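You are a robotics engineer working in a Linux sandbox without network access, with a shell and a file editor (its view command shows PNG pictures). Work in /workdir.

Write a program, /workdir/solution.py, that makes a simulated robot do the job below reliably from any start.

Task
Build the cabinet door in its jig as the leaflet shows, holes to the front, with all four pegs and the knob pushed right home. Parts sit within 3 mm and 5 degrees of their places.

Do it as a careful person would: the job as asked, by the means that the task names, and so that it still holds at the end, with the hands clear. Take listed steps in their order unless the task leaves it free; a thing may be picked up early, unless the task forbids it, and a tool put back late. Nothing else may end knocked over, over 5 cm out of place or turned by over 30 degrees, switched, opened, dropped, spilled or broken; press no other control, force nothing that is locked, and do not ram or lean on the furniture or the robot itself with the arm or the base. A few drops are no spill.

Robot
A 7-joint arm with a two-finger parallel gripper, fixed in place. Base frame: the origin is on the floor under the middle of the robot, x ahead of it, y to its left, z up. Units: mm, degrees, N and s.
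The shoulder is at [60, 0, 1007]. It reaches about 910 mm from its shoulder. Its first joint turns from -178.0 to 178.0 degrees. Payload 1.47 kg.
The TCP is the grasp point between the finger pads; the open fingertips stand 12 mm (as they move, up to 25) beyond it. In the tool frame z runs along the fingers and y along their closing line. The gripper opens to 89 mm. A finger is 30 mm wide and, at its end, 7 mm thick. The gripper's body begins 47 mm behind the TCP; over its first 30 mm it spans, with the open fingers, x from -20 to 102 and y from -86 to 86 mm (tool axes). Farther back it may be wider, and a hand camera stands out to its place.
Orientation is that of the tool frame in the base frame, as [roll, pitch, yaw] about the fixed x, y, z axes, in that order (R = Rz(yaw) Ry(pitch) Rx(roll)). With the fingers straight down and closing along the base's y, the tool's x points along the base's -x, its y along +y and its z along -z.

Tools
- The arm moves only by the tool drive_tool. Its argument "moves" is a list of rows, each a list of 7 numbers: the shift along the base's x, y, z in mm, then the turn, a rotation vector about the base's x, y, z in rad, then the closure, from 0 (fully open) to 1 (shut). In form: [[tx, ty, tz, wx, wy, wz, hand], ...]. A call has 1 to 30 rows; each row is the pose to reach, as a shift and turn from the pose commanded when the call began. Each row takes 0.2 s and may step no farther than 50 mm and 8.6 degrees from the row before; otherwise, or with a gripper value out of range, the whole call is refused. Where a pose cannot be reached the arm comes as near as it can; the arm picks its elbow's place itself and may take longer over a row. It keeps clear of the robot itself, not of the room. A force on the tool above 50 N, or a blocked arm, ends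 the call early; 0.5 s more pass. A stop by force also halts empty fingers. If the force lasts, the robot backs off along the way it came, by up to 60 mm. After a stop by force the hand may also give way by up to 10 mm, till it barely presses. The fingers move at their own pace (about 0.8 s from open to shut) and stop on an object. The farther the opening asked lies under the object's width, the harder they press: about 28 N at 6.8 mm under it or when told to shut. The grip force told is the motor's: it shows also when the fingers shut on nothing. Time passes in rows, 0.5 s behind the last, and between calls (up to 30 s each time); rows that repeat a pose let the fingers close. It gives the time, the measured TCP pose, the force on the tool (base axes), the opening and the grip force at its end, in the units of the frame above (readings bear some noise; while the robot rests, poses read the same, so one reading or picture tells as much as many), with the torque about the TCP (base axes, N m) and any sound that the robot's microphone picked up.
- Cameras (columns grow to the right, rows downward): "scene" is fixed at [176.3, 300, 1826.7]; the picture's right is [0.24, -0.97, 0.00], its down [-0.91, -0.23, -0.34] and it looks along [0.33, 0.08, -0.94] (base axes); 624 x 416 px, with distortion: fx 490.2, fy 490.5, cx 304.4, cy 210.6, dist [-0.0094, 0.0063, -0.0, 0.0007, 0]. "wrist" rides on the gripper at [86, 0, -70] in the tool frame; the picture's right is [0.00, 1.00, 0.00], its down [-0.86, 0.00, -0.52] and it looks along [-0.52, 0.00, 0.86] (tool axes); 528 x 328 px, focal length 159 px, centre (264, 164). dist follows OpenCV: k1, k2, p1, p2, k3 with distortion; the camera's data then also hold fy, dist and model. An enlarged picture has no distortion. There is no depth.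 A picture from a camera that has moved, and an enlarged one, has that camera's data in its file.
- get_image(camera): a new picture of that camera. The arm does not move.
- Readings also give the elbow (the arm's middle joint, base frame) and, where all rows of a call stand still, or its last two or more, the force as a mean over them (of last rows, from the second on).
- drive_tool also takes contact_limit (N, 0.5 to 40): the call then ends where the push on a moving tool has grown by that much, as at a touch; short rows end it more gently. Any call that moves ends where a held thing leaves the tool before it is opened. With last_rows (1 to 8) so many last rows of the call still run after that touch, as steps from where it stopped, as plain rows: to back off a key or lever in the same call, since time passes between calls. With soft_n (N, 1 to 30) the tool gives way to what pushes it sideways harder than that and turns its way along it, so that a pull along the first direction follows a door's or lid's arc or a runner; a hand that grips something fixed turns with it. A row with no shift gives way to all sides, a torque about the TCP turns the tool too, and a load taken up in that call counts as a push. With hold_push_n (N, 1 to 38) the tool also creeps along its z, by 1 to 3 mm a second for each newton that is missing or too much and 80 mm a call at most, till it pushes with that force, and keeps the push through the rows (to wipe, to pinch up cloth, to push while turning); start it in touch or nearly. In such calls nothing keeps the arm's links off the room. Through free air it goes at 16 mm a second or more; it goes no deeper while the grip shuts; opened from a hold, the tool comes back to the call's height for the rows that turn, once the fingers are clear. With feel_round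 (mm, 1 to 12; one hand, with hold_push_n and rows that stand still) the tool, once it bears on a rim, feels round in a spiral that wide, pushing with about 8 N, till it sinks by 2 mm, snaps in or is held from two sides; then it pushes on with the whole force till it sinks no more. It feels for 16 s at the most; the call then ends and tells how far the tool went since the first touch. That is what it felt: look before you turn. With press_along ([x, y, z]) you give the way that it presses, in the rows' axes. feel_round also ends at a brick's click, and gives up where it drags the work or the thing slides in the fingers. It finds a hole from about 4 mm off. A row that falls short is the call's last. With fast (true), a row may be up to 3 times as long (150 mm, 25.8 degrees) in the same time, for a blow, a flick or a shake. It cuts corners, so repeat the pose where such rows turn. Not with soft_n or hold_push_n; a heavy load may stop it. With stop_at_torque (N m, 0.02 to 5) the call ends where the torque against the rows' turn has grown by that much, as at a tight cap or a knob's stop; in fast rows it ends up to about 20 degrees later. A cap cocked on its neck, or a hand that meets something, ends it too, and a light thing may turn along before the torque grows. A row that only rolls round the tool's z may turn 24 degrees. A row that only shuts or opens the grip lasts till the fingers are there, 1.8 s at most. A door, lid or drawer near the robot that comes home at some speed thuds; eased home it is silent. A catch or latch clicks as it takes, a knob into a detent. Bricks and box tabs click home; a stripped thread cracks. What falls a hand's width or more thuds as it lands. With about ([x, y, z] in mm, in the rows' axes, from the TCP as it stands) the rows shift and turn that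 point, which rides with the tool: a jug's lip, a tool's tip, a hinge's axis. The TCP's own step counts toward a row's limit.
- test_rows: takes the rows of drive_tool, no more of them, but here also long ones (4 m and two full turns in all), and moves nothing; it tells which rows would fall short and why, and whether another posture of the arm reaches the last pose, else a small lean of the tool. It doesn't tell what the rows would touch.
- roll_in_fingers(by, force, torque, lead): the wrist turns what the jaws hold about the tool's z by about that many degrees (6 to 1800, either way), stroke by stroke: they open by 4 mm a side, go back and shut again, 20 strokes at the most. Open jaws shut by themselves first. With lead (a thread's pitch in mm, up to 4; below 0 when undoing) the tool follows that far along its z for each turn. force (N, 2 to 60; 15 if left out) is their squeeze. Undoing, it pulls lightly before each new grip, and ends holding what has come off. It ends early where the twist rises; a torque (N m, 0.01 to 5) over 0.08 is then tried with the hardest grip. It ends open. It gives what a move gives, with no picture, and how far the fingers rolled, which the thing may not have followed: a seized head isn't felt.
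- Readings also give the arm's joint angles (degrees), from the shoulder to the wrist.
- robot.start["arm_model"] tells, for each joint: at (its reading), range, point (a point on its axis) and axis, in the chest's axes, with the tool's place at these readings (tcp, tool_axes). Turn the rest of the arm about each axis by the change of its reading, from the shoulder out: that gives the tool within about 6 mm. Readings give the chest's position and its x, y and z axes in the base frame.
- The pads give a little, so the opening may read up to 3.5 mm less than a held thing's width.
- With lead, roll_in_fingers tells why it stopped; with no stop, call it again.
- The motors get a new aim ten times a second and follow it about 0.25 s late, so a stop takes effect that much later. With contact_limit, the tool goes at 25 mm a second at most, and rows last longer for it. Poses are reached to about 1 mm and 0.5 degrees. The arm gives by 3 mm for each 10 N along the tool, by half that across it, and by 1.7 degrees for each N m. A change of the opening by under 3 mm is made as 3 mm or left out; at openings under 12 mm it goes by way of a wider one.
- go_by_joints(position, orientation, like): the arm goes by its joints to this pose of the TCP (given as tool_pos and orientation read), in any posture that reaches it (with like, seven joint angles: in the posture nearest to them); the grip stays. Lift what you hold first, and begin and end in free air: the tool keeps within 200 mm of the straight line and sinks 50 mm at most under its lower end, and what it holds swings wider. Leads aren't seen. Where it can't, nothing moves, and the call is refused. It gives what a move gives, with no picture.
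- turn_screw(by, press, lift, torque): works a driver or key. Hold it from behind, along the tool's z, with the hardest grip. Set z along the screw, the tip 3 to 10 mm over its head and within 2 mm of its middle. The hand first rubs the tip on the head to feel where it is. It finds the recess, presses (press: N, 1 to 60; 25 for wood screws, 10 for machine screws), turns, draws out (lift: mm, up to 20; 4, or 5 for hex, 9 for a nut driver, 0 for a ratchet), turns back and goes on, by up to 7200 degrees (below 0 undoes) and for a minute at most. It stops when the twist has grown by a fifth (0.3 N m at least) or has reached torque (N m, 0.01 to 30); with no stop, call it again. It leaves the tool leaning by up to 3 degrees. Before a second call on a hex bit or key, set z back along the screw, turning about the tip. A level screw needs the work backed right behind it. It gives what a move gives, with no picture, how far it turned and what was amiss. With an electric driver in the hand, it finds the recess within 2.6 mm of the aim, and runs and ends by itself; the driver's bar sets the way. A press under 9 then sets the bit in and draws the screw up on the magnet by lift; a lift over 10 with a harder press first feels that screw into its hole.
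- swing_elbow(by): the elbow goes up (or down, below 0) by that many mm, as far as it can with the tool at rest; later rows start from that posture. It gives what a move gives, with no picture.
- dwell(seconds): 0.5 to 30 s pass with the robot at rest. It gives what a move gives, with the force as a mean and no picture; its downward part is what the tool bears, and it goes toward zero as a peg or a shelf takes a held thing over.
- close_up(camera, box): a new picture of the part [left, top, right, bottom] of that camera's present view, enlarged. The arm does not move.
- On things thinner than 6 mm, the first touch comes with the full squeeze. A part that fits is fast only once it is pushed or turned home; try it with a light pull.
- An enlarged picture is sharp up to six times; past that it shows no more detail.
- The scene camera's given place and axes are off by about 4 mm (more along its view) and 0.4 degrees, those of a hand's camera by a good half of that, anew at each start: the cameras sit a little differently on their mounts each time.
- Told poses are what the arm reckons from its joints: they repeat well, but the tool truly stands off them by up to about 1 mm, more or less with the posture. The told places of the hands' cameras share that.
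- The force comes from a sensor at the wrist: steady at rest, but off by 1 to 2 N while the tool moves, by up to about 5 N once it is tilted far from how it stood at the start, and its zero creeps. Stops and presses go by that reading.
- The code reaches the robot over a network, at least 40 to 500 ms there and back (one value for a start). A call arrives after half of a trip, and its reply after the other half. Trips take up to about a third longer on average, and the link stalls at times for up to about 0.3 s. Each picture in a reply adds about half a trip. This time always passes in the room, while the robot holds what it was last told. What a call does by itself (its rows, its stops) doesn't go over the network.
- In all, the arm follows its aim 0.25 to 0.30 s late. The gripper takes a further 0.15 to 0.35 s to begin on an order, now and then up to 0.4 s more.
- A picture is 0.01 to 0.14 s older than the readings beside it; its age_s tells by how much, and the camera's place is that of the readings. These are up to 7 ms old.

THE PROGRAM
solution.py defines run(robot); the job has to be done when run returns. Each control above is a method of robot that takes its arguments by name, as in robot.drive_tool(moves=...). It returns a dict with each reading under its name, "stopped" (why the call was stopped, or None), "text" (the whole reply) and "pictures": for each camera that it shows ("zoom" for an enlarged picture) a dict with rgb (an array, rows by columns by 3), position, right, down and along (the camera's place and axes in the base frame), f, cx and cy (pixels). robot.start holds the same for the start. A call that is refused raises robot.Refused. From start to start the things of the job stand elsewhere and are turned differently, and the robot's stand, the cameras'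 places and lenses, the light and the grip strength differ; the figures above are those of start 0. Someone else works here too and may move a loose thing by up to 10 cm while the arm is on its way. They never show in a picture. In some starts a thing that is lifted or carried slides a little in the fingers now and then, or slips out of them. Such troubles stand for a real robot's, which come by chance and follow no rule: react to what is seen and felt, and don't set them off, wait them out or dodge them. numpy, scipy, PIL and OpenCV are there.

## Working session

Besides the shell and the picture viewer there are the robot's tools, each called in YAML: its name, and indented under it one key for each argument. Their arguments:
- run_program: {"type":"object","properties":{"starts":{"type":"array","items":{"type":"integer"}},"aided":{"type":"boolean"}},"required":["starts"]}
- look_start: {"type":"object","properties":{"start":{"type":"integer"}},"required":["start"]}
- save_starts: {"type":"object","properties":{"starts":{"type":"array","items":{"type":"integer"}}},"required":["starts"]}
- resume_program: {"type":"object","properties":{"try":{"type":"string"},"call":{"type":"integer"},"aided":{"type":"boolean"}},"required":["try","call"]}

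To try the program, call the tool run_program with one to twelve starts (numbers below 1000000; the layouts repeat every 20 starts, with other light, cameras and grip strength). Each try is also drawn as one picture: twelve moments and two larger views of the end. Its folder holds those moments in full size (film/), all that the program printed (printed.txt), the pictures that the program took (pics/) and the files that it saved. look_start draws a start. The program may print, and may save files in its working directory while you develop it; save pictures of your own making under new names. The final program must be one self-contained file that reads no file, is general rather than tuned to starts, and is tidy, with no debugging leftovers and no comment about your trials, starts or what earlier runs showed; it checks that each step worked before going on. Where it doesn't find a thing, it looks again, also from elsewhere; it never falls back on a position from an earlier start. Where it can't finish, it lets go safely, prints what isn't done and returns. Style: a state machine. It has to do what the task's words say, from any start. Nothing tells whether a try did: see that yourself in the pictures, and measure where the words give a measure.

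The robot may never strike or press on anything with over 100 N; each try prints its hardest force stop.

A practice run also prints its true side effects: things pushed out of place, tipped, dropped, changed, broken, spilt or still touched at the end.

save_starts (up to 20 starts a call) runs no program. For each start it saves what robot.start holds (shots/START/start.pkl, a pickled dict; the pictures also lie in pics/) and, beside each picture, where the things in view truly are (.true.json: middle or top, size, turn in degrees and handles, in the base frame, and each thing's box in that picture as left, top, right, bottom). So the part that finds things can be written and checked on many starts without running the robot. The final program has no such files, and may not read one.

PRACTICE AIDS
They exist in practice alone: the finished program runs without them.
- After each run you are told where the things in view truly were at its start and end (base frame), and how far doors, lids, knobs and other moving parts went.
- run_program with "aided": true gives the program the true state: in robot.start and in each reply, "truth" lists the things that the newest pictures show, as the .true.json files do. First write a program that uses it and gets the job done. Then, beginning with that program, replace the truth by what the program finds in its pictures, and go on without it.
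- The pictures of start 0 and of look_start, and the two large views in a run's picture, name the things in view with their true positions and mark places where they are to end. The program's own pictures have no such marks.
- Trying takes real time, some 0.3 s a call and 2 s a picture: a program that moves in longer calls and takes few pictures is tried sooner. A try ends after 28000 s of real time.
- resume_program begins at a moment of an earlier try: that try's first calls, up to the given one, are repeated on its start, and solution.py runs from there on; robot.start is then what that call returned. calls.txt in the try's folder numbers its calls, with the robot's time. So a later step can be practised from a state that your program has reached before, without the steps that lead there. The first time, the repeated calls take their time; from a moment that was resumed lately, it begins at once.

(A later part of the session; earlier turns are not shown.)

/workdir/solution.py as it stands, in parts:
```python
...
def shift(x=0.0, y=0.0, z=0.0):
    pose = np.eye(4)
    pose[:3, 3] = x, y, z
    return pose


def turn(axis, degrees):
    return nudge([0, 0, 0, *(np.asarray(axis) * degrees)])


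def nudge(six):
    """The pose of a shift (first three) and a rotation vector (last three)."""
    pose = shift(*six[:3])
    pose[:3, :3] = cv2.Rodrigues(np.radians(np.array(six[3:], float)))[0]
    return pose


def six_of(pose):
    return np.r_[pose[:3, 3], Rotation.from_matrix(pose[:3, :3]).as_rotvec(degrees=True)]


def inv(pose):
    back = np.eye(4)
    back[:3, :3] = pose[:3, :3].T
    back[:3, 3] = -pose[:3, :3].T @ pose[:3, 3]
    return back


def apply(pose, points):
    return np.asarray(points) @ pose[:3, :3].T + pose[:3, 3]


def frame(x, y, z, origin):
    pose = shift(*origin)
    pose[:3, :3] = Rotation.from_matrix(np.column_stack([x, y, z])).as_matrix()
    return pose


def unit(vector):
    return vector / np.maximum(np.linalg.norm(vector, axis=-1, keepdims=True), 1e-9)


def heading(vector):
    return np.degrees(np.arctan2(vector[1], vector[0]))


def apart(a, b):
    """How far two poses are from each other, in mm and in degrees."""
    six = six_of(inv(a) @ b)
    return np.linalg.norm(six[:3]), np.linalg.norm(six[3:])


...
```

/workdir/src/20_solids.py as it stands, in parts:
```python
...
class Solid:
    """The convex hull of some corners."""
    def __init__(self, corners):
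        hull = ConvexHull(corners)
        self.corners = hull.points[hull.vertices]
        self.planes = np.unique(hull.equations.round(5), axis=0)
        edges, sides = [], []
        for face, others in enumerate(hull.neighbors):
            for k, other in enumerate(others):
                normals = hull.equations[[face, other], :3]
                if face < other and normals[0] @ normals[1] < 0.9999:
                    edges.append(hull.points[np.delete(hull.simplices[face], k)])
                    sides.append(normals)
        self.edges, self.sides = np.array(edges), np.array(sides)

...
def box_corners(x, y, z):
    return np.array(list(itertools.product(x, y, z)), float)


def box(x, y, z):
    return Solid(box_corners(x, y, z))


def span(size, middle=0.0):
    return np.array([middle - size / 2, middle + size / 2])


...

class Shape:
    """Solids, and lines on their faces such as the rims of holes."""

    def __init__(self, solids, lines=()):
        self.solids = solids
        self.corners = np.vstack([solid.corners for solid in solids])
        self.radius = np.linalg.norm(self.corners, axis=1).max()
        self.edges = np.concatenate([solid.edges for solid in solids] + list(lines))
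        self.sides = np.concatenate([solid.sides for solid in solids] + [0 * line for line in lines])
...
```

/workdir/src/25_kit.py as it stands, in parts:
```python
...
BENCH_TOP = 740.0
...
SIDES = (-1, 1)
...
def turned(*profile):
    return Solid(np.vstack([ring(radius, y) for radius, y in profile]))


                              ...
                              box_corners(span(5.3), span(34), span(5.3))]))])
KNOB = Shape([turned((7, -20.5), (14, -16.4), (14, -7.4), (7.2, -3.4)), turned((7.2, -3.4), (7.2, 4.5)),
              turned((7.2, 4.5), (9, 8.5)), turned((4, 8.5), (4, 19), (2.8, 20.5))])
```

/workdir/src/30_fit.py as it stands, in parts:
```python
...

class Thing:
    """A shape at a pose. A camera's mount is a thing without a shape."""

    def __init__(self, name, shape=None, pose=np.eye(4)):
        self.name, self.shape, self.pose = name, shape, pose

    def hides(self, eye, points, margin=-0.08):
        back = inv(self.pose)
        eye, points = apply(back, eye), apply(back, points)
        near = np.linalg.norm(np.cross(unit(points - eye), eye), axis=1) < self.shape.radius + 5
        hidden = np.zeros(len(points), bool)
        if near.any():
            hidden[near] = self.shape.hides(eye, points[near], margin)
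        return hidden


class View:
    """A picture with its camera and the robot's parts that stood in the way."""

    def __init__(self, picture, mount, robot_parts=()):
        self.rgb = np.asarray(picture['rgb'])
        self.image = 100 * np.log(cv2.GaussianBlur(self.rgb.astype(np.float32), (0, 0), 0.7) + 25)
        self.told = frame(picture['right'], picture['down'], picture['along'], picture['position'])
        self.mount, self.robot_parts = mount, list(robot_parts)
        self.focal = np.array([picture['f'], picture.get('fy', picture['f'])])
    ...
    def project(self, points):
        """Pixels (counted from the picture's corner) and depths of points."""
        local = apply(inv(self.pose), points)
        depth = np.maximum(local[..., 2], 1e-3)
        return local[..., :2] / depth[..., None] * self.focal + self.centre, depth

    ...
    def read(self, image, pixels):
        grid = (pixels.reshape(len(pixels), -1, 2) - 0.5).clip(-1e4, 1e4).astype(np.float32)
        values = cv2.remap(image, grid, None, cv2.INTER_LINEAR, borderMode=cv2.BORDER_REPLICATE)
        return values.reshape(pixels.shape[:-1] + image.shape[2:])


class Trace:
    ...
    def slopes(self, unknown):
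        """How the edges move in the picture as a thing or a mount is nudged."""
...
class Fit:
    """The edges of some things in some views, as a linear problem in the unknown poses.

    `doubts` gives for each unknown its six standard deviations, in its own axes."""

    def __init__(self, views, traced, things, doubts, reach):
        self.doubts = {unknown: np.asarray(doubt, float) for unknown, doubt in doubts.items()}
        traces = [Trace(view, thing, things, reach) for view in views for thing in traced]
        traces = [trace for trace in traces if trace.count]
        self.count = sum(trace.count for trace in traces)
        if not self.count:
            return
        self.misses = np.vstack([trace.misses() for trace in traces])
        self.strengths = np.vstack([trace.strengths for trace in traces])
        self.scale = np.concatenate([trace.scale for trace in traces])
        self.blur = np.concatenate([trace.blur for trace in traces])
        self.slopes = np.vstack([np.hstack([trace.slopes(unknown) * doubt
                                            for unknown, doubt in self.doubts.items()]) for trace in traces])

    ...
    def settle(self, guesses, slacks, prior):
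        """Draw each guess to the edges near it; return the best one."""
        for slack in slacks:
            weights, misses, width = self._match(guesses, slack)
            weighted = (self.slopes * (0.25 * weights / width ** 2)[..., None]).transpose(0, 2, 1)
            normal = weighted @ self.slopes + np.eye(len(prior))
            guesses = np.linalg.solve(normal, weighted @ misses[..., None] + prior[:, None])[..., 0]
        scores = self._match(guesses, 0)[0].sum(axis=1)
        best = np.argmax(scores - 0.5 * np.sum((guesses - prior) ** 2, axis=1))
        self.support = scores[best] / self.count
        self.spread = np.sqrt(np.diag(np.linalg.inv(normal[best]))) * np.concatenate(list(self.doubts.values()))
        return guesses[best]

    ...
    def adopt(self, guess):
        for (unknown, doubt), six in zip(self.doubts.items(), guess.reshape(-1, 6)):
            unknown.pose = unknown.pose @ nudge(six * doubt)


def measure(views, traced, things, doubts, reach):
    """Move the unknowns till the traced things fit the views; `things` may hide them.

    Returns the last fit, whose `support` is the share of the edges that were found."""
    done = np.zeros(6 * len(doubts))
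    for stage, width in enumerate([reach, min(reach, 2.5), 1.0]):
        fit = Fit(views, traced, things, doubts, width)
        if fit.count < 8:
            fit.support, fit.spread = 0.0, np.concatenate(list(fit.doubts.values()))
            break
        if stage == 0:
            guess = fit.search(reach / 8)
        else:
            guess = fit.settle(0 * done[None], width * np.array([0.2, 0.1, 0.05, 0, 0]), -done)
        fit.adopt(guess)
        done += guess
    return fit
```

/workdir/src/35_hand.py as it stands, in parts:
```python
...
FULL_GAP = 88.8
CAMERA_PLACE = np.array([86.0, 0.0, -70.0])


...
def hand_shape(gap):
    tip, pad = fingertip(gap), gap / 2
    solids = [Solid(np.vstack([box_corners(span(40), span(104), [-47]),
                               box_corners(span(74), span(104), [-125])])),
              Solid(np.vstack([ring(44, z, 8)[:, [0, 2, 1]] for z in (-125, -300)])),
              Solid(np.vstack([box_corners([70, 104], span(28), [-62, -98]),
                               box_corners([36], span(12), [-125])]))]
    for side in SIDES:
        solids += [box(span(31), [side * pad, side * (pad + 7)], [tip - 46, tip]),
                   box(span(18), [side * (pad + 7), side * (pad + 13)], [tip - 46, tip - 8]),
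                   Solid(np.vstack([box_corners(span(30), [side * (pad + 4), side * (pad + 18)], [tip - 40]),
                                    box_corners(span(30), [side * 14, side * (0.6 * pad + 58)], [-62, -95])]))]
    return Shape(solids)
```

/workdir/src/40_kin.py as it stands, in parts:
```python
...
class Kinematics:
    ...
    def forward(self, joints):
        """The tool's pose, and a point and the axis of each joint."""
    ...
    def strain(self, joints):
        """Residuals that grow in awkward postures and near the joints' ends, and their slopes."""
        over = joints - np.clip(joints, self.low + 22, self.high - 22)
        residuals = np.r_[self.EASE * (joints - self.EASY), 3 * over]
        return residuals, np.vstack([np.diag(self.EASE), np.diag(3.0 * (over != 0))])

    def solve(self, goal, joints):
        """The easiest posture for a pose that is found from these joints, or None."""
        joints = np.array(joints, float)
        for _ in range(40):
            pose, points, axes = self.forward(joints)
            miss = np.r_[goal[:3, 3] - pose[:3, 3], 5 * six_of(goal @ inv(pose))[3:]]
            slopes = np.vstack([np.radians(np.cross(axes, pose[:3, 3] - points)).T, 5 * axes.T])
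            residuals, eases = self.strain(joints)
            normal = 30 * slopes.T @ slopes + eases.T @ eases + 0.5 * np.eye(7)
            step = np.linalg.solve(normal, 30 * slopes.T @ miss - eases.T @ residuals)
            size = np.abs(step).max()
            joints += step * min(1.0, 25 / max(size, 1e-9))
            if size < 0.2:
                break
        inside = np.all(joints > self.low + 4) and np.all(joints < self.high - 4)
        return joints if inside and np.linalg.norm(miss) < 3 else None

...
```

View /workdir/v/a.png

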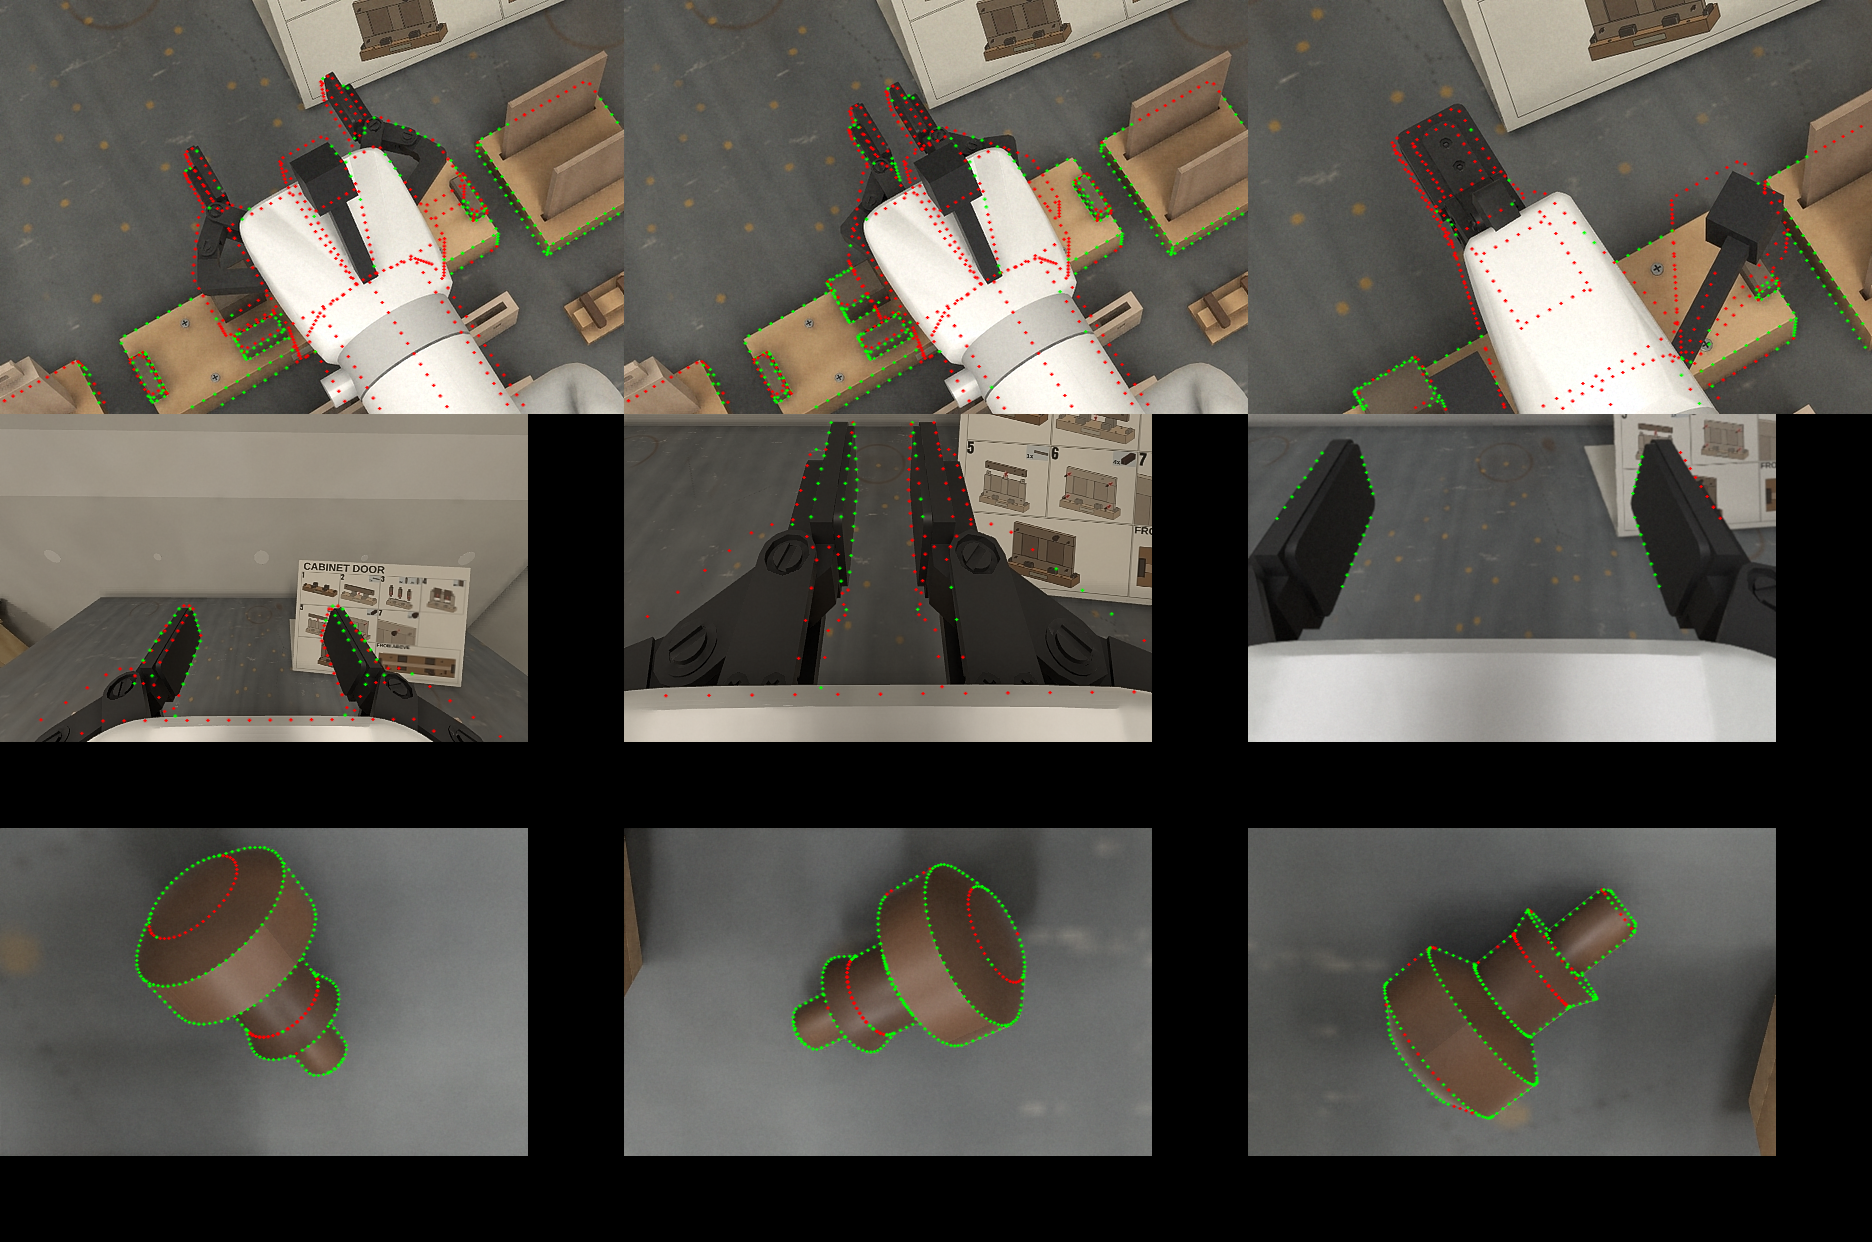

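```bash
cd /workdir; python3 - <<'EOF'
s=open('src/25_kit.py').read()
s=s[:s.index('KNOB = Shape')]+'''KNOB = Shape([turned((8.2, -20.5), (14, -16.5), (14, -7.5), (7.3, -3.5)), turned((7.3, -3.5), (7.3, 4.5)),
              turned((7.3, 4.5), (9, 8.5)), turned((4.25, 8.5), (4.25, 19.3), (3.2, 20.5))])


'''
open('src/25_kit.py','w').write(s)
s=open('src/20_solids.py').read()
s=s[:s.index('class Shape')]+'''def spread_along(edges, counts):
    """So many points on each edge, and the edge's direction at each."""
    edge = np.repeat(np.arange(len(edges)), counts)
    share = (np.arange(len(edge)) - (np.cumsum(counts) - counts)[edge] + 0.5) / counts[edge]
    runs = edges[edge, 1] - edges[edge, 0]
    return edges[edge, 0] + share[:, None] * runs, unit(runs)


class Shape:
    """Solids, and lines on their faces such as the rims of holes."""

    def __init__(self, solids, lines=()):
        self.solids = solids
        self.edges = np.concatenate([solid.edges for solid in solids] + list(lines))
        self.sides = np.concatenate([solid.sides for solid in solids] + [0 * line for line in lines])
        self.crease = np.sum(self.sides[:, 0] * self.sides[:, 1], axis=1) < 0.94
        self.lengths = np.linalg.norm(self.edges[:, 1] - self.edges[:, 0], axis=1)
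        self.corners = np.unique(self.edges.reshape(-1, 3), axis=0)
        self.low, self.high = self.corners.min(axis=0), self.corners.max(axis=0)
        self.radius = np.linalg.norm(self.corners, axis=1).max()
        self.skin = np.vstack([self.corners, spread_along(self.edges, (self.lengths / 4).astype(int))[0]])

    def marks(self, spacing, eye):
        """Points on the edges that face an eye, and the edges' directions there."""
        facing = np.einsum('esk,ek->es', self.sides, eye - self.edges[:, 0]) >= 0
        shown = np.where(self.crease, facing.any(axis=1), facing[:, 0] != facing[:, 1])
        counts = np.maximum(1, np.round((self.lengths[shown] / spacing) ** 0.8))
        return spread_along(self.edges[shown], counts.astype(int))

    def distance(self, points, enough):
        """About how far the nearest of some points lies outside, up to `enough`."""
        near = points[np.all((points > self.low - enough) & (points < self.high + enough), axis=1)]
        return min([enough] + [solid.distance(near).min() for solid in self.solids if len(near)])

    def hides(self, eye, points, margin):
        hidden = np.zeros(len(points), bool)
        for solid in self.solids:
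            hidden |= solid.hides(eye, points, margin)
        return hidden


class Thing:
    """A shape at a pose. A camera's mount is a thing without a shape."""

    def __init__(self, shape=None, pose=np.eye(4)):
        self.shape, self.pose = shape, pose

    @property
    def place(self):
        return self.pose[:3, 3]

    @property
    def corners(self):
        return apply(self.pose, self.shape.corners)

    def hides(self, eye, points, margin=-0.08):
        back = inv(self.pose)
        eye, points = apply(back, eye), apply(back, points)
        near = np.linalg.norm(np.cross(unit(points - eye), eye), axis=1) < self.shape.radius + 5
        hidden = np.zeros(len(points), bool)
        if near.any():
            hidden[near] = self.shape.hides(eye, points[near], margin)
        return hidden

    def clearance(self, others, enough):
        """About how far the nearest of other things is, up to `enough`; below zero if they overlap."""
        for other in others:
            if np.linalg.norm(other.place - self.place) < self.shape.radius + other.shape.radius + enough:
                relative = inv(self.pose) @ other.pose
                enough = self.shape.distance(apply(relative, other.shape.skin), enough)
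                enough = other.shape.distance(apply(inv(relative), self.shape.skin), enough)
        return enough


'''
s=s.replace("        self.corners = hull.points[hull.vertices]\n","")
open('src/20_solids.py','w').write(s)
s=open('src/30_fit.py').read()
s=s[:s.index('class Thing')]+s[s.index('class View'):]
s=s.replace('''    `doubts` gives for each unknown its six standard deviations, in its own axes."""''','''    `doubts` gives the doubt about each unknown."""''')
s=s.replace("self.doubts = {unknown: np.asarray(doubt, float) for unknown, doubt in doubts.items()}","self.doubts, self.support = doubts, 0.0")
s=s.replace("""np.hstack([trace.slopes(unknown) * doubt
                                            for unknown, doubt in self.doubts.items()])""","""np.hstack([trace.slopes(unknown) @ spread
                                            for unknown, spread in doubts.items()])""")
s=s.replace("""        self.spread = np.sqrt(np.diag(np.linalg.inv(normal[best]))) * np.concatenate(list(self.doubts.values()))
""","""        self.covariance = np.linalg.inv(normal[best])
""")
s=s.replace("""        for (unknown, doubt), six in zip(self.doubts.items(), guess.reshape(-1, 6)):
            unknown.pose = unknown.pose @ nudge(six * doubt)""","""        for (unknown, spread), six in zip(self.doubts.items(), guess.reshape(-1, 6)):
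            unknown.pose = unknown.pose @ nudge(spread @ six)""")
s=s.replace("""            fit.support, fit.spread = 0.0, np.concatenate(list(fit.doubts.values()))
""","")
s=s.replace('''class View:''','''def doubt(mm, degrees, pivot=np.eye(4)):
    """The doubt about a pose: standard deviations along and about the axes of a pivot on it."""
    axes, lever = pivot[:3, :3], np.cross(pivot[:3, 3], pivot[:3, :3].T).T
    return np.block([[axes * mm, np.radians(lever * degrees)], [0 * axes, axes * degrees]])


class View:''')
open('src/30_fit.py','w').write(s)
s=open('src/35_hand.py').read()
s=s.replace("box_corners(span(40), span(104), [-47])","box_corners(span(42), span(106), [-45])").replace("box_corners(span(74), span(104), [-125])","box_corners(span(70), span(110), [-125])").replace("box_corners([70, 104], span(28), [-62, -98])","box_corners([72, 108], span(28), [-62, -98])")
s=s.replace("CAMERA_PLACE = np.array([86.0, 0.0, -70.0])\n","")
open('src/35_hand.py','w').write(s)
EOF
cat > src/50_arm.py <<'EOF'
# ---------------------------------------------------------------------------
# Moving and looking
# ---------------------------------------------------------------------------

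class Trouble(Exception):
    """A step did not work."""


class Arm:
    """The robot's moves. `aim` is the pose commanded, `pose` the pose measured."""

    def __init__(self, robot):
        self.robot, self.kinematics = robot, Kinematics(robot.start)
        self.note(robot.start)
        self.aim = self.pose
        self.closure = 0.0
        self.held = None        # the thing in the fingers
        self.in_hand = None     # its pose in tool axes

    def note(self, reply):
        self.pose = shift(*reply['tool_pos'])
        self.pose[:3, :3] = Rotation.from_euler('xyz', reply['orientation'], degrees=True).as_matrix()
        self.joints, self.force = np.array(reply['joint angles']), np.array(reply['ft_force'])
        self.gap = reply['finger_gap']

    def _arrive(self, reply, goal):
        """Take in a move's reply; tell whether the move ran to its end."""
        self.note(reply)
        touched = 'as much as was asked' in (reply['stopped'] or '')
        if touched:
            way = six_of(inv(self.aim) @ goal)
            share = six_of(inv(self.aim) @ self.pose)[:3] @ way[:3] / max(way[:3] @ way[:3], 1e-6)
            self.aim = self.aim @ nudge(share * way)
        elif reply['stopped'] or 'out of reach' in reply['text']:
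            self.aim = self.pose
            raise Trouble(reply['stopped'] or 'a pose is out of reach')
        else:
            self.aim = goal
        if self.held:
            self.held.pose = self.pose @ self.in_hand
        return not touched

    def drive(self, goal, pace=25.0, limit=None):
        """Go straight to a pose at `pace` mm a row; False if a touch of `limit` N ended the move."""
        while True:
            distance, angle = apart(self.aim, goal)
            count = max(1, int(np.ceil(max(distance / pace, angle / 6))))
            end = self.aim @ nudge(six_of(inv(self.aim) @ goal) * min(1, 30 / count))
            way = np.r_[end[:3, 3] - self.aim[:3, 3], six_of(end @ inv(self.aim))[3:]]
            shares = np.linspace(0, 1, min(count, 30) + 1)[1:]
            rows = [[*(way * share).tolist(), self.closure] for share in shares]
            options = {'contact_limit': float(limit)} if limit else {}
            if not self._arrive(self.robot.drive_tool(moves=rows, **options), end):
                return False
            if count <= 30:
                return True

    def swing(self, goal, joints):
        angles = Rotation.from_matrix(goal[:3, :3]).as_euler('xyz', degrees=True)
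        self._arrive(self.robot.go_by_joints(position=goal[:3, 3].tolist(), orientation=angles.tolist(),
                                             like=joints.tolist()), goal)

    def set_gap(self, gap):
        closure = float(np.clip(1 - gap / FULL_GAP, 0, 1))
        if closure != self.closure:
            self.closure = closure
            self.drive(self.aim)

    def hand(self, pose=None, gap=None):
        return Thing(hand_shape(round(self.gap if gap is None else gap)), self.pose if pose is None else pose)

    def links(self, joints):
        """Rough hulls of the upper arm, the forearm and the wrist."""
        pose, points, _ = self.kinematics.forward(joints)
        knees = [points[1], points[3], points[5], apply(pose, [0, 0, -250])]
        lump = 62 * unit(np.vstack([box_corners(SIDES, SIDES, SIDES), np.eye(3), -np.eye(3)]))
        return Thing(Shape([Solid(np.vstack([a + lump, b + lump])) for a, b in zip(knees, knees[1:])]))

    def clearance(self, poses, things, enough):
        """The least clearance of the hand and what it holds at these poses."""
        for pose in poses:
            enough = self.hand(pose).clearance(things, enough)
            if self.held:
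                enough = Thing(self.held.shape, pose @ self.in_hand).clearance(things, enough)
            if enough < 0:
                break
        return enough

    def travel(self, goal, things):
        """Go to a pose through free air: up, across by the joints, and down, as low as things allow."""
        postures = self.kinematics.postures(goal)
        if not postures:
            raise Trouble('a pose is out of reach')
        _, final = min(postures, key=lambda entry: entry[0] + 0.06 * np.abs(entry[1] - self.joints).max())
        heights = sorted([self.aim[2, 3], goal[2, 3]])
        for height in np.r_[heights[0], heights[1] + np.arange(0, 331, 30)]:
            ends = [shift(z=max(0, height - pose[2, 3])) @ pose for pose in (self.aim, goal)]
            first = self.kinematics.solve(ends[0], self.joints, relax=False)
            last = self.kinematics.solve(ends[1], final, relax=False)
            if first is None or last is None:
                continue
            path = np.linspace(first, last, 3 + int(np.abs((last - first) * [3, 3, 2, 2, 1, 1, 1]).max() / 7))
            if self.clearance([self.kinematics.forward(joints)[0] for joints in path], things, 14) >= 14:
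                break
        else:
            raise Trouble('there is no free way')
        if apart(self.aim, ends[0])[0] > 1:
            self.drive(ends[0])
        self.swing(ends[1], last)
        if apart(self.aim, goal)[0] > 1:
            self.drive(goal, 15)


class Eyes:
    def __init__(self, robot, arm):
        self.robot, self.arm = robot, arm
        self.mounts = {'wrist': Thing(), 'scene': Thing()}
        self.whole = {name: View(robot.start['pictures'][name], mount) for name, mount in self.mounts.items()}
        self.on_hand = inv(arm.pose) @ self.whole['wrist'].told

    def look(self, camera, points, border=8.0):
        """An enlarged picture of these points and `border` mm round them."""
        whole = self.whole[camera]
        in_the_way = [self.arm.hand()]
        if camera == 'wrist':
            whole.told = self.arm.pose @ self.on_hand
        else:
            in_the_way.append(self.arm.links(self.arm.joints))
        pixels, depth = whole.project(np.asarray(points, float))
        room = border * whole.focal[0] / np.maximum(depth[:, None], 50)
        low = (pixels - room).min(axis=0).clip(0, whole.size)
        high = (pixels + room).max(axis=0).clip(0, whole.size)
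        half = whole.size / 2 * np.clip(((high - low) / whole.size).max(), 1 / 6, 0.99)
        middle = np.clip((low + high) / 2, half, whole.size - half)
        frame_box = np.r_[middle - half, middle + half].round().astype(int).tolist()
        picture = self.robot.close_up(camera=camera, box=frame_box)['pictures']['zoom']
        return View(picture, self.mounts[camera], in_the_way)


EOF
python3 - <<'EOF'
s=open('/workdir/src/40_kin.py').read()
s=s.replace('''    def solve(self, goal, joints):
        """The easiest posture for a pose that is found from these joints, or None."""''','''    def solve(self, goal, joints, relax=True):
        """A posture for a pose: the easiest found from these joints, or else the nearest; or None."""''')
s=s.replace("""            residuals, eases = self.strain(joints)
""","""            residuals, eases = self.strain(joints)
            residuals *= relax
""")
s=s.replace("""        inside = np.all(joints > self.low + 4) and np.all(joints < self.high - 4)
        return joints if inside and np.linalg.norm(miss) < 3 else None""","""        room = np.minimum(joints - self.low, self.high - joints).min()
        return joints if room > (4 if relax else -8) and np.linalg.norm(miss) < 3 else None""")
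open('/workdir/src/40_kin.py','w').write(s)
s=open('/workdir/src/35_hand.py').read()
s+='''def downward(yaw=0.0, tilt=0.0):
    """The hand pointing down with its camera toward -y, then tilted to point toward +y, then yawed."""
    return turn(Z, yaw) @ turn(X, tilt) @ frame(-Y, -X, -Z, [0, 0, 0])


'''
open('/workdir/src/35_hand.py','w').write(s)
EOF
cat > dev/e4.py <<'EOF'
import pickle
def run(robot):
    arm=Arm(robot); eyes=Eyes(robot,arm); log=[]
    T=robot.start['truth']
    mr=[t for t in T if t['name']=='middle rail'][0]
    Bn=shift(*mr['centre'][:2],0)@turn(Z,mr['yaw'])@shift(245,-625,0); J=Bn@shift(0,685,740)
    things=[Thing(Shape([box([-300,330],[-150,50],[0,175])]),J)]
    def keep(name,v):
        log.append(dict(name=name,tool=arm.pose,joints=arm.joints,gap=arm.gap,pic=dict(rgb=v.rgb,right=v.told[:3,0],down=v.told[:3,1],along=v.told[:3,2],position=v.told[:3,3],f=v.focal[0],cx=v.centre[0],cy=v.centre[1])))
    sc=eyes.whole['scene'].pose; spot=sc[:3,3]+sc[:3,2]*(BENCH_TOP-sc[2,3])/sc[2,2]
    S=turn(Z,heading(spot)-90)@shift(0,560,BENCH_TOP)
    arm.travel(S@shift(0,-20,330)@downward(180,-20),things)
    keep('first',eyes.look('wrist',apply(S,box_corners(span(1100),span(500),[0]))))
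    arm.travel(J@shift(40,-120,300)@downward(180,-25),things)
    for x in (-230,60,350): keep('over',eyes.look('wrist',apply(J,box_corners(span(460,x),[-230,70],[0]))))
    keep('scene',eyes.look('scene',apply(J,box_corners([-290,400],[-180,60],[0,170]))))
    def jig():
        for x in (-85,85): keep('jig',eyes.look('wrist',apply(J,box_corners(span(170,x),[-40,45],[0,80]))))
        keep('fingers',eyes.look('wrist',apply(arm.pose,box_corners(span(30),span(106),[-30,12])),5))
    arm.travel(J@shift(0,-50,170)@downward(180,-25),[]); jig()
    arm.travel(J@shift(0,-20,150)@downward(180),[]); jig()
    arm.travel(J@shift(-20,0,170)@downward(-90),[]); jig()
    arm.travel(J@shift(-235,-60,260)@downward(-90),things)
    keep('rails',eyes.look('wrist',apply(J,box_corners(span(45,-245),span(190,-60),[30,172]))))
    keep('scene',eyes.look('scene',apply(J,box_corners([-170,400],[-180,60],[0,130]))))
    arm.travel(J@shift(340,-140,210)@downward(-90),things)
    keep('scene',eyes.look('scene',apply(J,box_corners([-290,170],[-180,60],[0,170]))))
    keep('tray',eyes.look('wrist',apply(J,box_corners([185,395],[-160,-120],[0,50]))))
    keep('tray',eyes.look('wrist',apply(J,box_corners([350,520],[-200,-60],[0,50]))))
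    pickle.dump(dict(log=log,truth=T,J=J,start={k:v for k,v in robot.start.items() if k!='pictures'}),open('log.pkl','wb'))
EOF
cat src/*.py dev/e4.py > solution.py
```

```text
(no output)
```

run_program:
  starts: [1,6,7,10,12,14,17,8]
  aided: true

```text
start 1: the program ran to its end; ended at 23 s after 27 calls; force stops 0; side effects: none; picture: runs/006_start1/film.png
truly, at the start (base frame, mm): hinge stile middle [439.0, 244.0, 762.0], turned -46.0 degrees; knob stile middle [407.0, 179.0, 762.0], turned -46.0 degrees; end rail middle [247.0, 382.0, 829.0], turned -45.0 degrees; middle rail middle [304.0, 438.0, 829.0], turned -45.0 degrees; end rail middle [361.0, 495.0, 829.0], turned 135.0 degrees; door panel middle [672.0, 92.0, 808.0], turned -45.0 degrees; door panel middle [721.0, 142.0, 808.0], turned -45.0 degrees; square peg middle [561.0, 69.0, 766.0], turned -40.0 degrees; square peg middle [590.0, 39.0, 766.0], turned -45.0 degrees; square peg middle [619.0, 11.0, 766.0], turned -45.0 degrees; square peg middle [647.0, -18.0, 766.0], turned -45.0 degrees; wooden knob middle [739.0, -82.0, 760.0], turned -42.0 degrees
truly, at the end (base frame, mm): hinge stile middle [439.0, 244.0, 762.0], turned -46.0 degrees; knob stile middle [407.0, 179.0, 762.0], turned -46.0 degrees; end rail middle [247.0, 382.0, 829.0], turned -45.0 degrees; middle rail middle [304.0, 438.0, 829.0], turned -45.0 degrees; end rail middle [361.0, 495.0, 829.0], turned 135.0 degrees; door panel middle [672.0, 92.0, 808.0], turned -45.0 degrees; door panel middle [721.0, 142.0, 808.0], turned -45.0 degrees; square peg middle [561.0, 69.0, 766.0], turned -40.0 degrees; square peg middle [590.0, 39.0, 766.0], turned -45.0 degrees; square peg middle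 [619.0, 11.0, 766.0], turned -45.0 degrees; square peg middle [647.0, -18.0, 766.0], turned -45.0 degrees; wooden knob middle [739.0, -82.0, 760.0], turned -42.0 degrees

start 6: the program ran to its end; ended at 29 s after 27 calls; force stops 0; side effects: none; picture: runs/006_start6/film.png
truly, at the start (base frame, mm): hinge stile middle [328.0, 322.0, 762.0], turned -43.0 degrees; knob stile middle [258.0, 271.0, 762.0], turned -58.0 degrees; end rail middle [106.0, 453.0, 829.0], turned -45.0 degrees; middle rail middle [163.0, 509.0, 829.0], turned -45.0 degrees; end rail middle [219.0, 566.0, 829.0], turned 135.0 degrees; door panel middle [530.0, 163.0, 808.0], turned -45.0 degrees; door panel middle [580.0, 212.0, 808.0], turned -45.0 degrees; square peg middle [428.0, 136.0, 766.0], turned -53.0 degrees; square peg middle [452.0, 104.0, 766.0], turned -44.0 degrees; square peg middle [488.0, 75.0, 766.0], turned -44.0 degrees; square peg middle [506.0, 53.0, 766.0], turned -45.0 degrees; wooden knob middle [538.0, -22.0, 751.0], turned -176.0 degrees
truly, at the end (base frame, mm): hinge stile middle [328.0, 322.0, 762.0], turned -43.0 degrees; knob stile middle [258.0, 271.0, 762.0], turned -58.0 degrees; end rail middle [106.0, 453.0, 829.0], turned -45.0 degrees; middle rail middle [163.0, 509.0, 829.0], turned -45.0 degrees; end rail middle [219.0, 566.0, 829.0], turned 135.0 degrees; door panel middle [530.0, 163.0, 808.0], turned -45.0 degrees; door panel middle [580.0, 212.0, 808.0], turned -45.0 degrees; square peg middle [428.0, 136.0, 766.0], turned -53.0 degrees; square peg middle [452.0, 104.0, 766.0], turned -44.0 degrees; square peg middle [488.0, 75.0, 766.0], turned -44.0 degrees; square peg middle [506.0, 53.0, 766.0],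 turned -45.0 degrees; wooden knob middle [538.0, -22.0, 751.0], turned -176.0 degrees

start 7: the program ran to its end; ended at 34 s after 27 calls; force stops 0; side effects: none; picture: runs/006_start7/film.png
truly, at the start (base frame, mm): hinge stile middle [414.0, 295.0, 762.0], turned -43.0 degrees; knob stile middle [356.0, 277.0, 762.0], turned -42.0 degrees; end rail middle [177.0, 453.0, 829.0], turned -45.0 degrees; middle rail middle [233.0, 509.0, 829.0], turned -45.0 degrees; end rail middle [290.0, 566.0, 829.0], turned 135.0 degrees; door panel middle [601.0, 163.0, 808.0], turned -45.0 degrees; door panel middle [650.0, 212.0, 808.0], turned -45.0 degrees; square peg middle [501.0, 129.0, 766.0], turned -41.0 degrees; square peg middle [521.0, 108.0, 766.0], turned -41.0 degrees; square peg middle [548.0, 81.0, 766.0], turned -45.0 degrees; square peg middle [576.0, 53.0, 766.0], turned -45.0 degrees; wooden knob middle [680.0, -44.0, 751.0], turned 29.0 degrees
truly, at the end (base frame, mm): hinge stile middle [414.0, 295.0, 762.0], turned -43.0 degrees; knob stile middle [356.0, 277.0, 762.0], turned -42.0 degrees; end rail middle [177.0, 453.0, 829.0], turned -45.0 degrees; middle rail middle [233.0, 509.0, 829.0], turned -45.0 degrees; end rail middle [290.0, 566.0, 829.0], turned 135.0 degrees; door panel middle [601.0, 163.0, 808.0], turned -45.0 degrees; door panel middle [650.0, 212.0, 808.0], turned -45.0 degrees; square peg middle [501.0, 129.0, 766.0], turned -41.0 degrees; square peg middle [521.0, 108.0, 766.0], turned -41.0 degrees; square peg middle [548.0, 81.0, 766.0], turned -45.0 degrees; square peg middle [576.0, 53.0, 766.0], turned -45.0 degrees; wooden knob middle [680.0, -44.0, 751.0], turned 29.0 degrees;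 leaflet middle [874.0, 329.0, 873.0], turned -55.0 degrees

start 10: the program ran to its end; ended at 21 s after 27 calls; force stops 0; side effects: none; picture: runs/006_start10/film.png
truly, at the start (base frame, mm): hinge stile middle [519.0, 43.0, 762.0], turned -90.0 degrees; knob stile middle [422.0, 65.0, 762.0], turned -92.0 degrees; end rail middle [445.0, 295.0, 829.0], turned -90.0 degrees; middle rail middle [525.0, 295.0, 829.0], turned -90.0 degrees; end rail middle [605.0, 295.0, 829.0], turned 90.0 degrees; door panel middle [540.0, -210.0, 808.0], turned -90.0 degrees; door panel middle [610.0, -210.0, 808.0], turned -90.0 degrees; square peg middle [444.0, -139.0, 766.0], turned -90.0 degrees; square peg middle [447.0, -175.0, 766.0], turned -94.0 degrees; square peg middle [444.0, -211.0, 766.0], turned -99.0 degrees; square peg middle [441.0, -281.0, 766.0], turned -91.0 degrees; wooden knob middle [439.0, -394.0, 751.0], turned 8.0 degrees
truly, at the end (base frame, mm): hinge stile middle [519.0, 43.0, 762.0], turned -90.0 degrees; knob stile middle [422.0, 65.0, 762.0], turned -92.0 degrees; end rail middle [445.0, 295.0, 829.0], turned -90.0 degrees; middle rail middle [525.0, 295.0, 829.0], turned -90.0 degrees; end rail middle [605.0, 295.0, 829.0], turned 90.0 degrees; door panel middle [540.0, -210.0, 808.0], turned -90.0 degrees; door panel middle [610.0, -210.0, 808.0], turned -90.0 degrees; square peg middle [444.0, -139.0, 766.0], turned -90.0 degrees; square peg middle [447.0, -175.0, 766.0], turned -94.0 degrees; square peg middle [444.0, -211.0, 766.0], turned -99.0 degrees; square peg middle [441.0, -281.0, 766.0], turned -91.0 degrees; wooden knob middle [439.0, -394.0, 751.0], turned 8.0 degrees; leaflet middle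 [870.0, -360.0, 873.0], turned -92.0 degrees

start 12: the program ran to its end; ended at 24 s after 27 calls; force stops 0; side effects: none; picture: runs/006_start12/film.png
truly, at the start (base frame, mm): hinge stile middle [531.0, 331.0, 762.0], turned -41.0 degrees; knob stile middle [463.0, 247.0, 762.0], turned -48.0 degrees; end rail middle [318.0, 453.0, 829.0], turned -45.0 degrees; middle rail middle [375.0, 509.0, 829.0], turned -45.0 degrees; end rail middle [431.0, 566.0, 829.0], turned 135.0 degrees; door panel middle [742.0, 163.0, 808.0], turned -45.0 degrees; door panel middle [792.0, 212.0, 808.0], turned -45.0 degrees; square peg middle [630.0, 138.0, 766.0], turned -48.0 degrees; square peg middle [661.0, 110.0, 766.0], turned -45.0 degrees; square peg middle [692.0, 77.0, 766.0], turned -51.0 degrees; square peg middle [720.0, 53.0, 766.0], turned -44.0 degrees; wooden knob middle [818.0, -41.0, 751.0], turned 37.0 degrees
truly, at the end (base frame, mm): hinge stile middle [531.0, 331.0, 762.0], turned -41.0 degrees; knob stile middle [463.0, 247.0, 762.0], turned -48.0 degrees; end rail middle [318.0, 453.0, 829.0], turned -45.0 degrees; middle rail middle [375.0, 509.0, 829.0], turned -45.0 degrees; end rail middle [431.0, 566.0, 829.0], turned 135.0 degrees; door panel middle [742.0, 163.0, 808.0], turned -45.0 degrees; door panel middle [792.0, 212.0, 808.0], turned -45.0 degrees; square peg middle [630.0, 138.0, 766.0], turned -48.0 degrees; square peg middle [661.0, 110.0, 766.0], turned -45.0 degrees; square peg middle [692.0, 77.0, 766.0], turned -51.0 degrees; square peg middle [720.0, 53.0, 766.0], turned -44.0 degrees; wooden knob middle [818.0, -41.0, 751.0], turned 37.0 degrees

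start 14: the program ran to its end; ended at 18 s after 27 calls; force stops 0; side effects: none; picture: runs/006_start14/film.png
truly, at the start (base frame, mm): hinge stile middle [522.0, 332.0, 762.0], turned -40.0 degrees; knob stile middle [491.0, 266.0, 762.0], turned -42.0 degrees; end rail middle [318.0, 453.0, 829.0], turned -45.0 degrees; middle rail middle [375.0, 509.0, 829.0], turned -45.0 degrees; end rail middle [431.0, 566.0, 829.0], turned 135.0 degrees; door panel middle [742.0, 163.0, 808.0], turned -45.0 degrees; door panel middle [792.0, 212.0, 808.0], turned -45.0 degrees; square peg middle [633.0, 138.0, 766.0], turned -45.0 degrees; square peg middle [649.0, 116.0, 766.0], turned -45.0 degrees; square peg middle [689.0, 81.0, 766.0], turned -45.0 degrees; square peg middle [708.0, 61.0, 766.0], turned -45.0 degrees; wooden knob middle [788.0, -9.0, 751.0], turned 180.0 degrees
truly, at the end (base frame, mm): hinge stile middle [522.0, 332.0, 762.0], turned -40.0 degrees; knob stile middle [491.0, 266.0, 762.0], turned -42.0 degrees; end rail middle [318.0, 453.0, 829.0], turned -45.0 degrees; middle rail middle [375.0, 509.0, 829.0], turned -45.0 degrees; end rail middle [431.0, 566.0, 829.0], turned 135.0 degrees; door panel middle [742.0, 163.0, 808.0], turned -45.0 degrees; door panel middle [792.0, 212.0, 808.0], turned -45.0 degrees; square peg middle [633.0, 138.0, 766.0], turned -45.0 degrees; square peg middle [649.0, 116.0, 766.0], turned -45.0 degrees; square peg middle [689.0, 81.0, 766.0], turned -45.0 degrees; square peg middle [708.0, 61.0, 766.0], turned -45.0 degrees; wooden knob middle [788.0, -9.0, 751.0], turned 180.0 degrees; leaflet middle [1039.0, 288.0, 873.0], turned -45.0 degrees

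start 17: the program ran to its end; ended at 29 s after 27 calls; force stops 0; side effects: none; picture: runs/006_start17/film.png
truly, at the start (base frame, mm): hinge stile middle [412.0, 447.0, 762.0], turned -50.0 degrees; knob stile middle [387.0, 373.0, 762.0], turned -52.0 degrees; end rail middle [212.0, 559.0, 829.0], turned -45.0 degrees; middle rail middle [269.0, 615.0, 829.0], turned -45.0 degrees; end rail middle [325.0, 672.0, 829.0], turned 135.0 degrees; door panel middle [636.0, 269.0, 808.0], turned -45.0 degrees; door panel middle [686.0, 318.0, 808.0], turned -45.0 degrees; square peg middle [530.0, 240.0, 766.0], turned -54.0 degrees; square peg middle [555.0, 216.0, 766.0], turned -45.0 degrees; square peg middle [583.0, 187.0, 766.0], turned -45.0 degrees; square peg middle [610.0, 160.0, 766.0], turned -60.0 degrees; wooden knob middle [660.0, 82.0, 751.0], turned -2.0 degrees
truly, at the end (base frame, mm): hinge stile middle [412.0, 447.0, 762.0], turned -50.0 degrees; knob stile middle [387.0, 373.0, 762.0], turned -52.0 degrees; end rail middle [212.0, 559.0, 829.0], turned -45.0 degrees; middle rail middle [269.0, 615.0, 829.0], turned -45.0 degrees; end rail middle [325.0, 672.0, 829.0], turned 135.0 degrees; door panel middle [636.0, 269.0, 808.0], turned -45.0 degrees; door panel middle [686.0, 318.0, 808.0], turned -45.0 degrees; square peg middle [530.0, 240.0, 766.0], turned -54.0 degrees; square peg middle [555.0, 216.0, 766.0], turned -45.0 degrees; square peg middle [583.0, 187.0, 766.0], turned -45.0 degrees; square peg middle [610.0, 160.0, 766.0], turned -60.0 degrees; wooden knob middle [660.0, 82.0, 751.0], turned -2.0 degrees; leaflet middle [900.0, 410.0, 873.0], turned -52.0 degrees

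start 8: the program ran to its end; ended at 33 s after 27 calls; force stops 0; side effects: none; picture: runs/006_start8/film.png
truly, at the start (base frame, mm): hinge stile middle [380.0, 312.0, 762.0], turned -53.0 degrees; knob stile middle [320.0, 278.0, 762.0], turned -42.0 degrees; end rail middle [177.0, 453.0, 829.0], turned -45.0 degrees; middle rail middle [233.0, 509.0, 829.0], turned -45.0 degrees; end rail middle [290.0, 566.0, 829.0], turned 135.0 degrees; door panel middle [601.0, 163.0, 808.0], turned -45.0 degrees; door panel middle [650.0, 212.0, 808.0], turned -45.0 degrees; square peg middle [489.0, 145.0, 766.0], turned -46.0 degrees; square peg middle [508.0, 124.0, 766.0], turned -49.0 degrees; square peg middle [541.0, 91.0, 766.0], turned -41.0 degrees; square peg middle [576.0, 53.0, 766.0], turned -45.0 degrees; wooden knob middle [614.0, 16.0, 772.0], turned -45.0 degrees
truly, at the end (base frame, mm): hinge stile middle [380.0, 312.0, 762.0], turned -53.0 degrees; knob stile middle [320.0, 278.0, 762.0], turned -42.0 degrees; end rail middle [177.0, 453.0, 829.0], turned -45.0 degrees; middle rail middle [233.0, 509.0, 829.0], turned -45.0 degrees; end rail middle [290.0, 566.0, 829.0], turned 135.0 degrees; door panel middle [601.0, 163.0, 808.0], turned -45.0 degrees; door panel middle [650.0, 212.0, 808.0], turned -45.0 degrees; square peg middle [489.0, 145.0, 766.0], turned -46.0 degrees; square peg middle [508.0, 124.0, 766.0], turned -49.0 degrees; square peg middle [541.0, 91.0, 766.0], turned -41.0 degrees; square peg middle [576.0, 53.0, 766.0], turned -45.0 degrees; wooden knob middle [614.0, 16.0, 772.0], turned -45.0 degrees; leaflet middle [872.0, 359.0, 873.0], turned -43.0 degrees
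```

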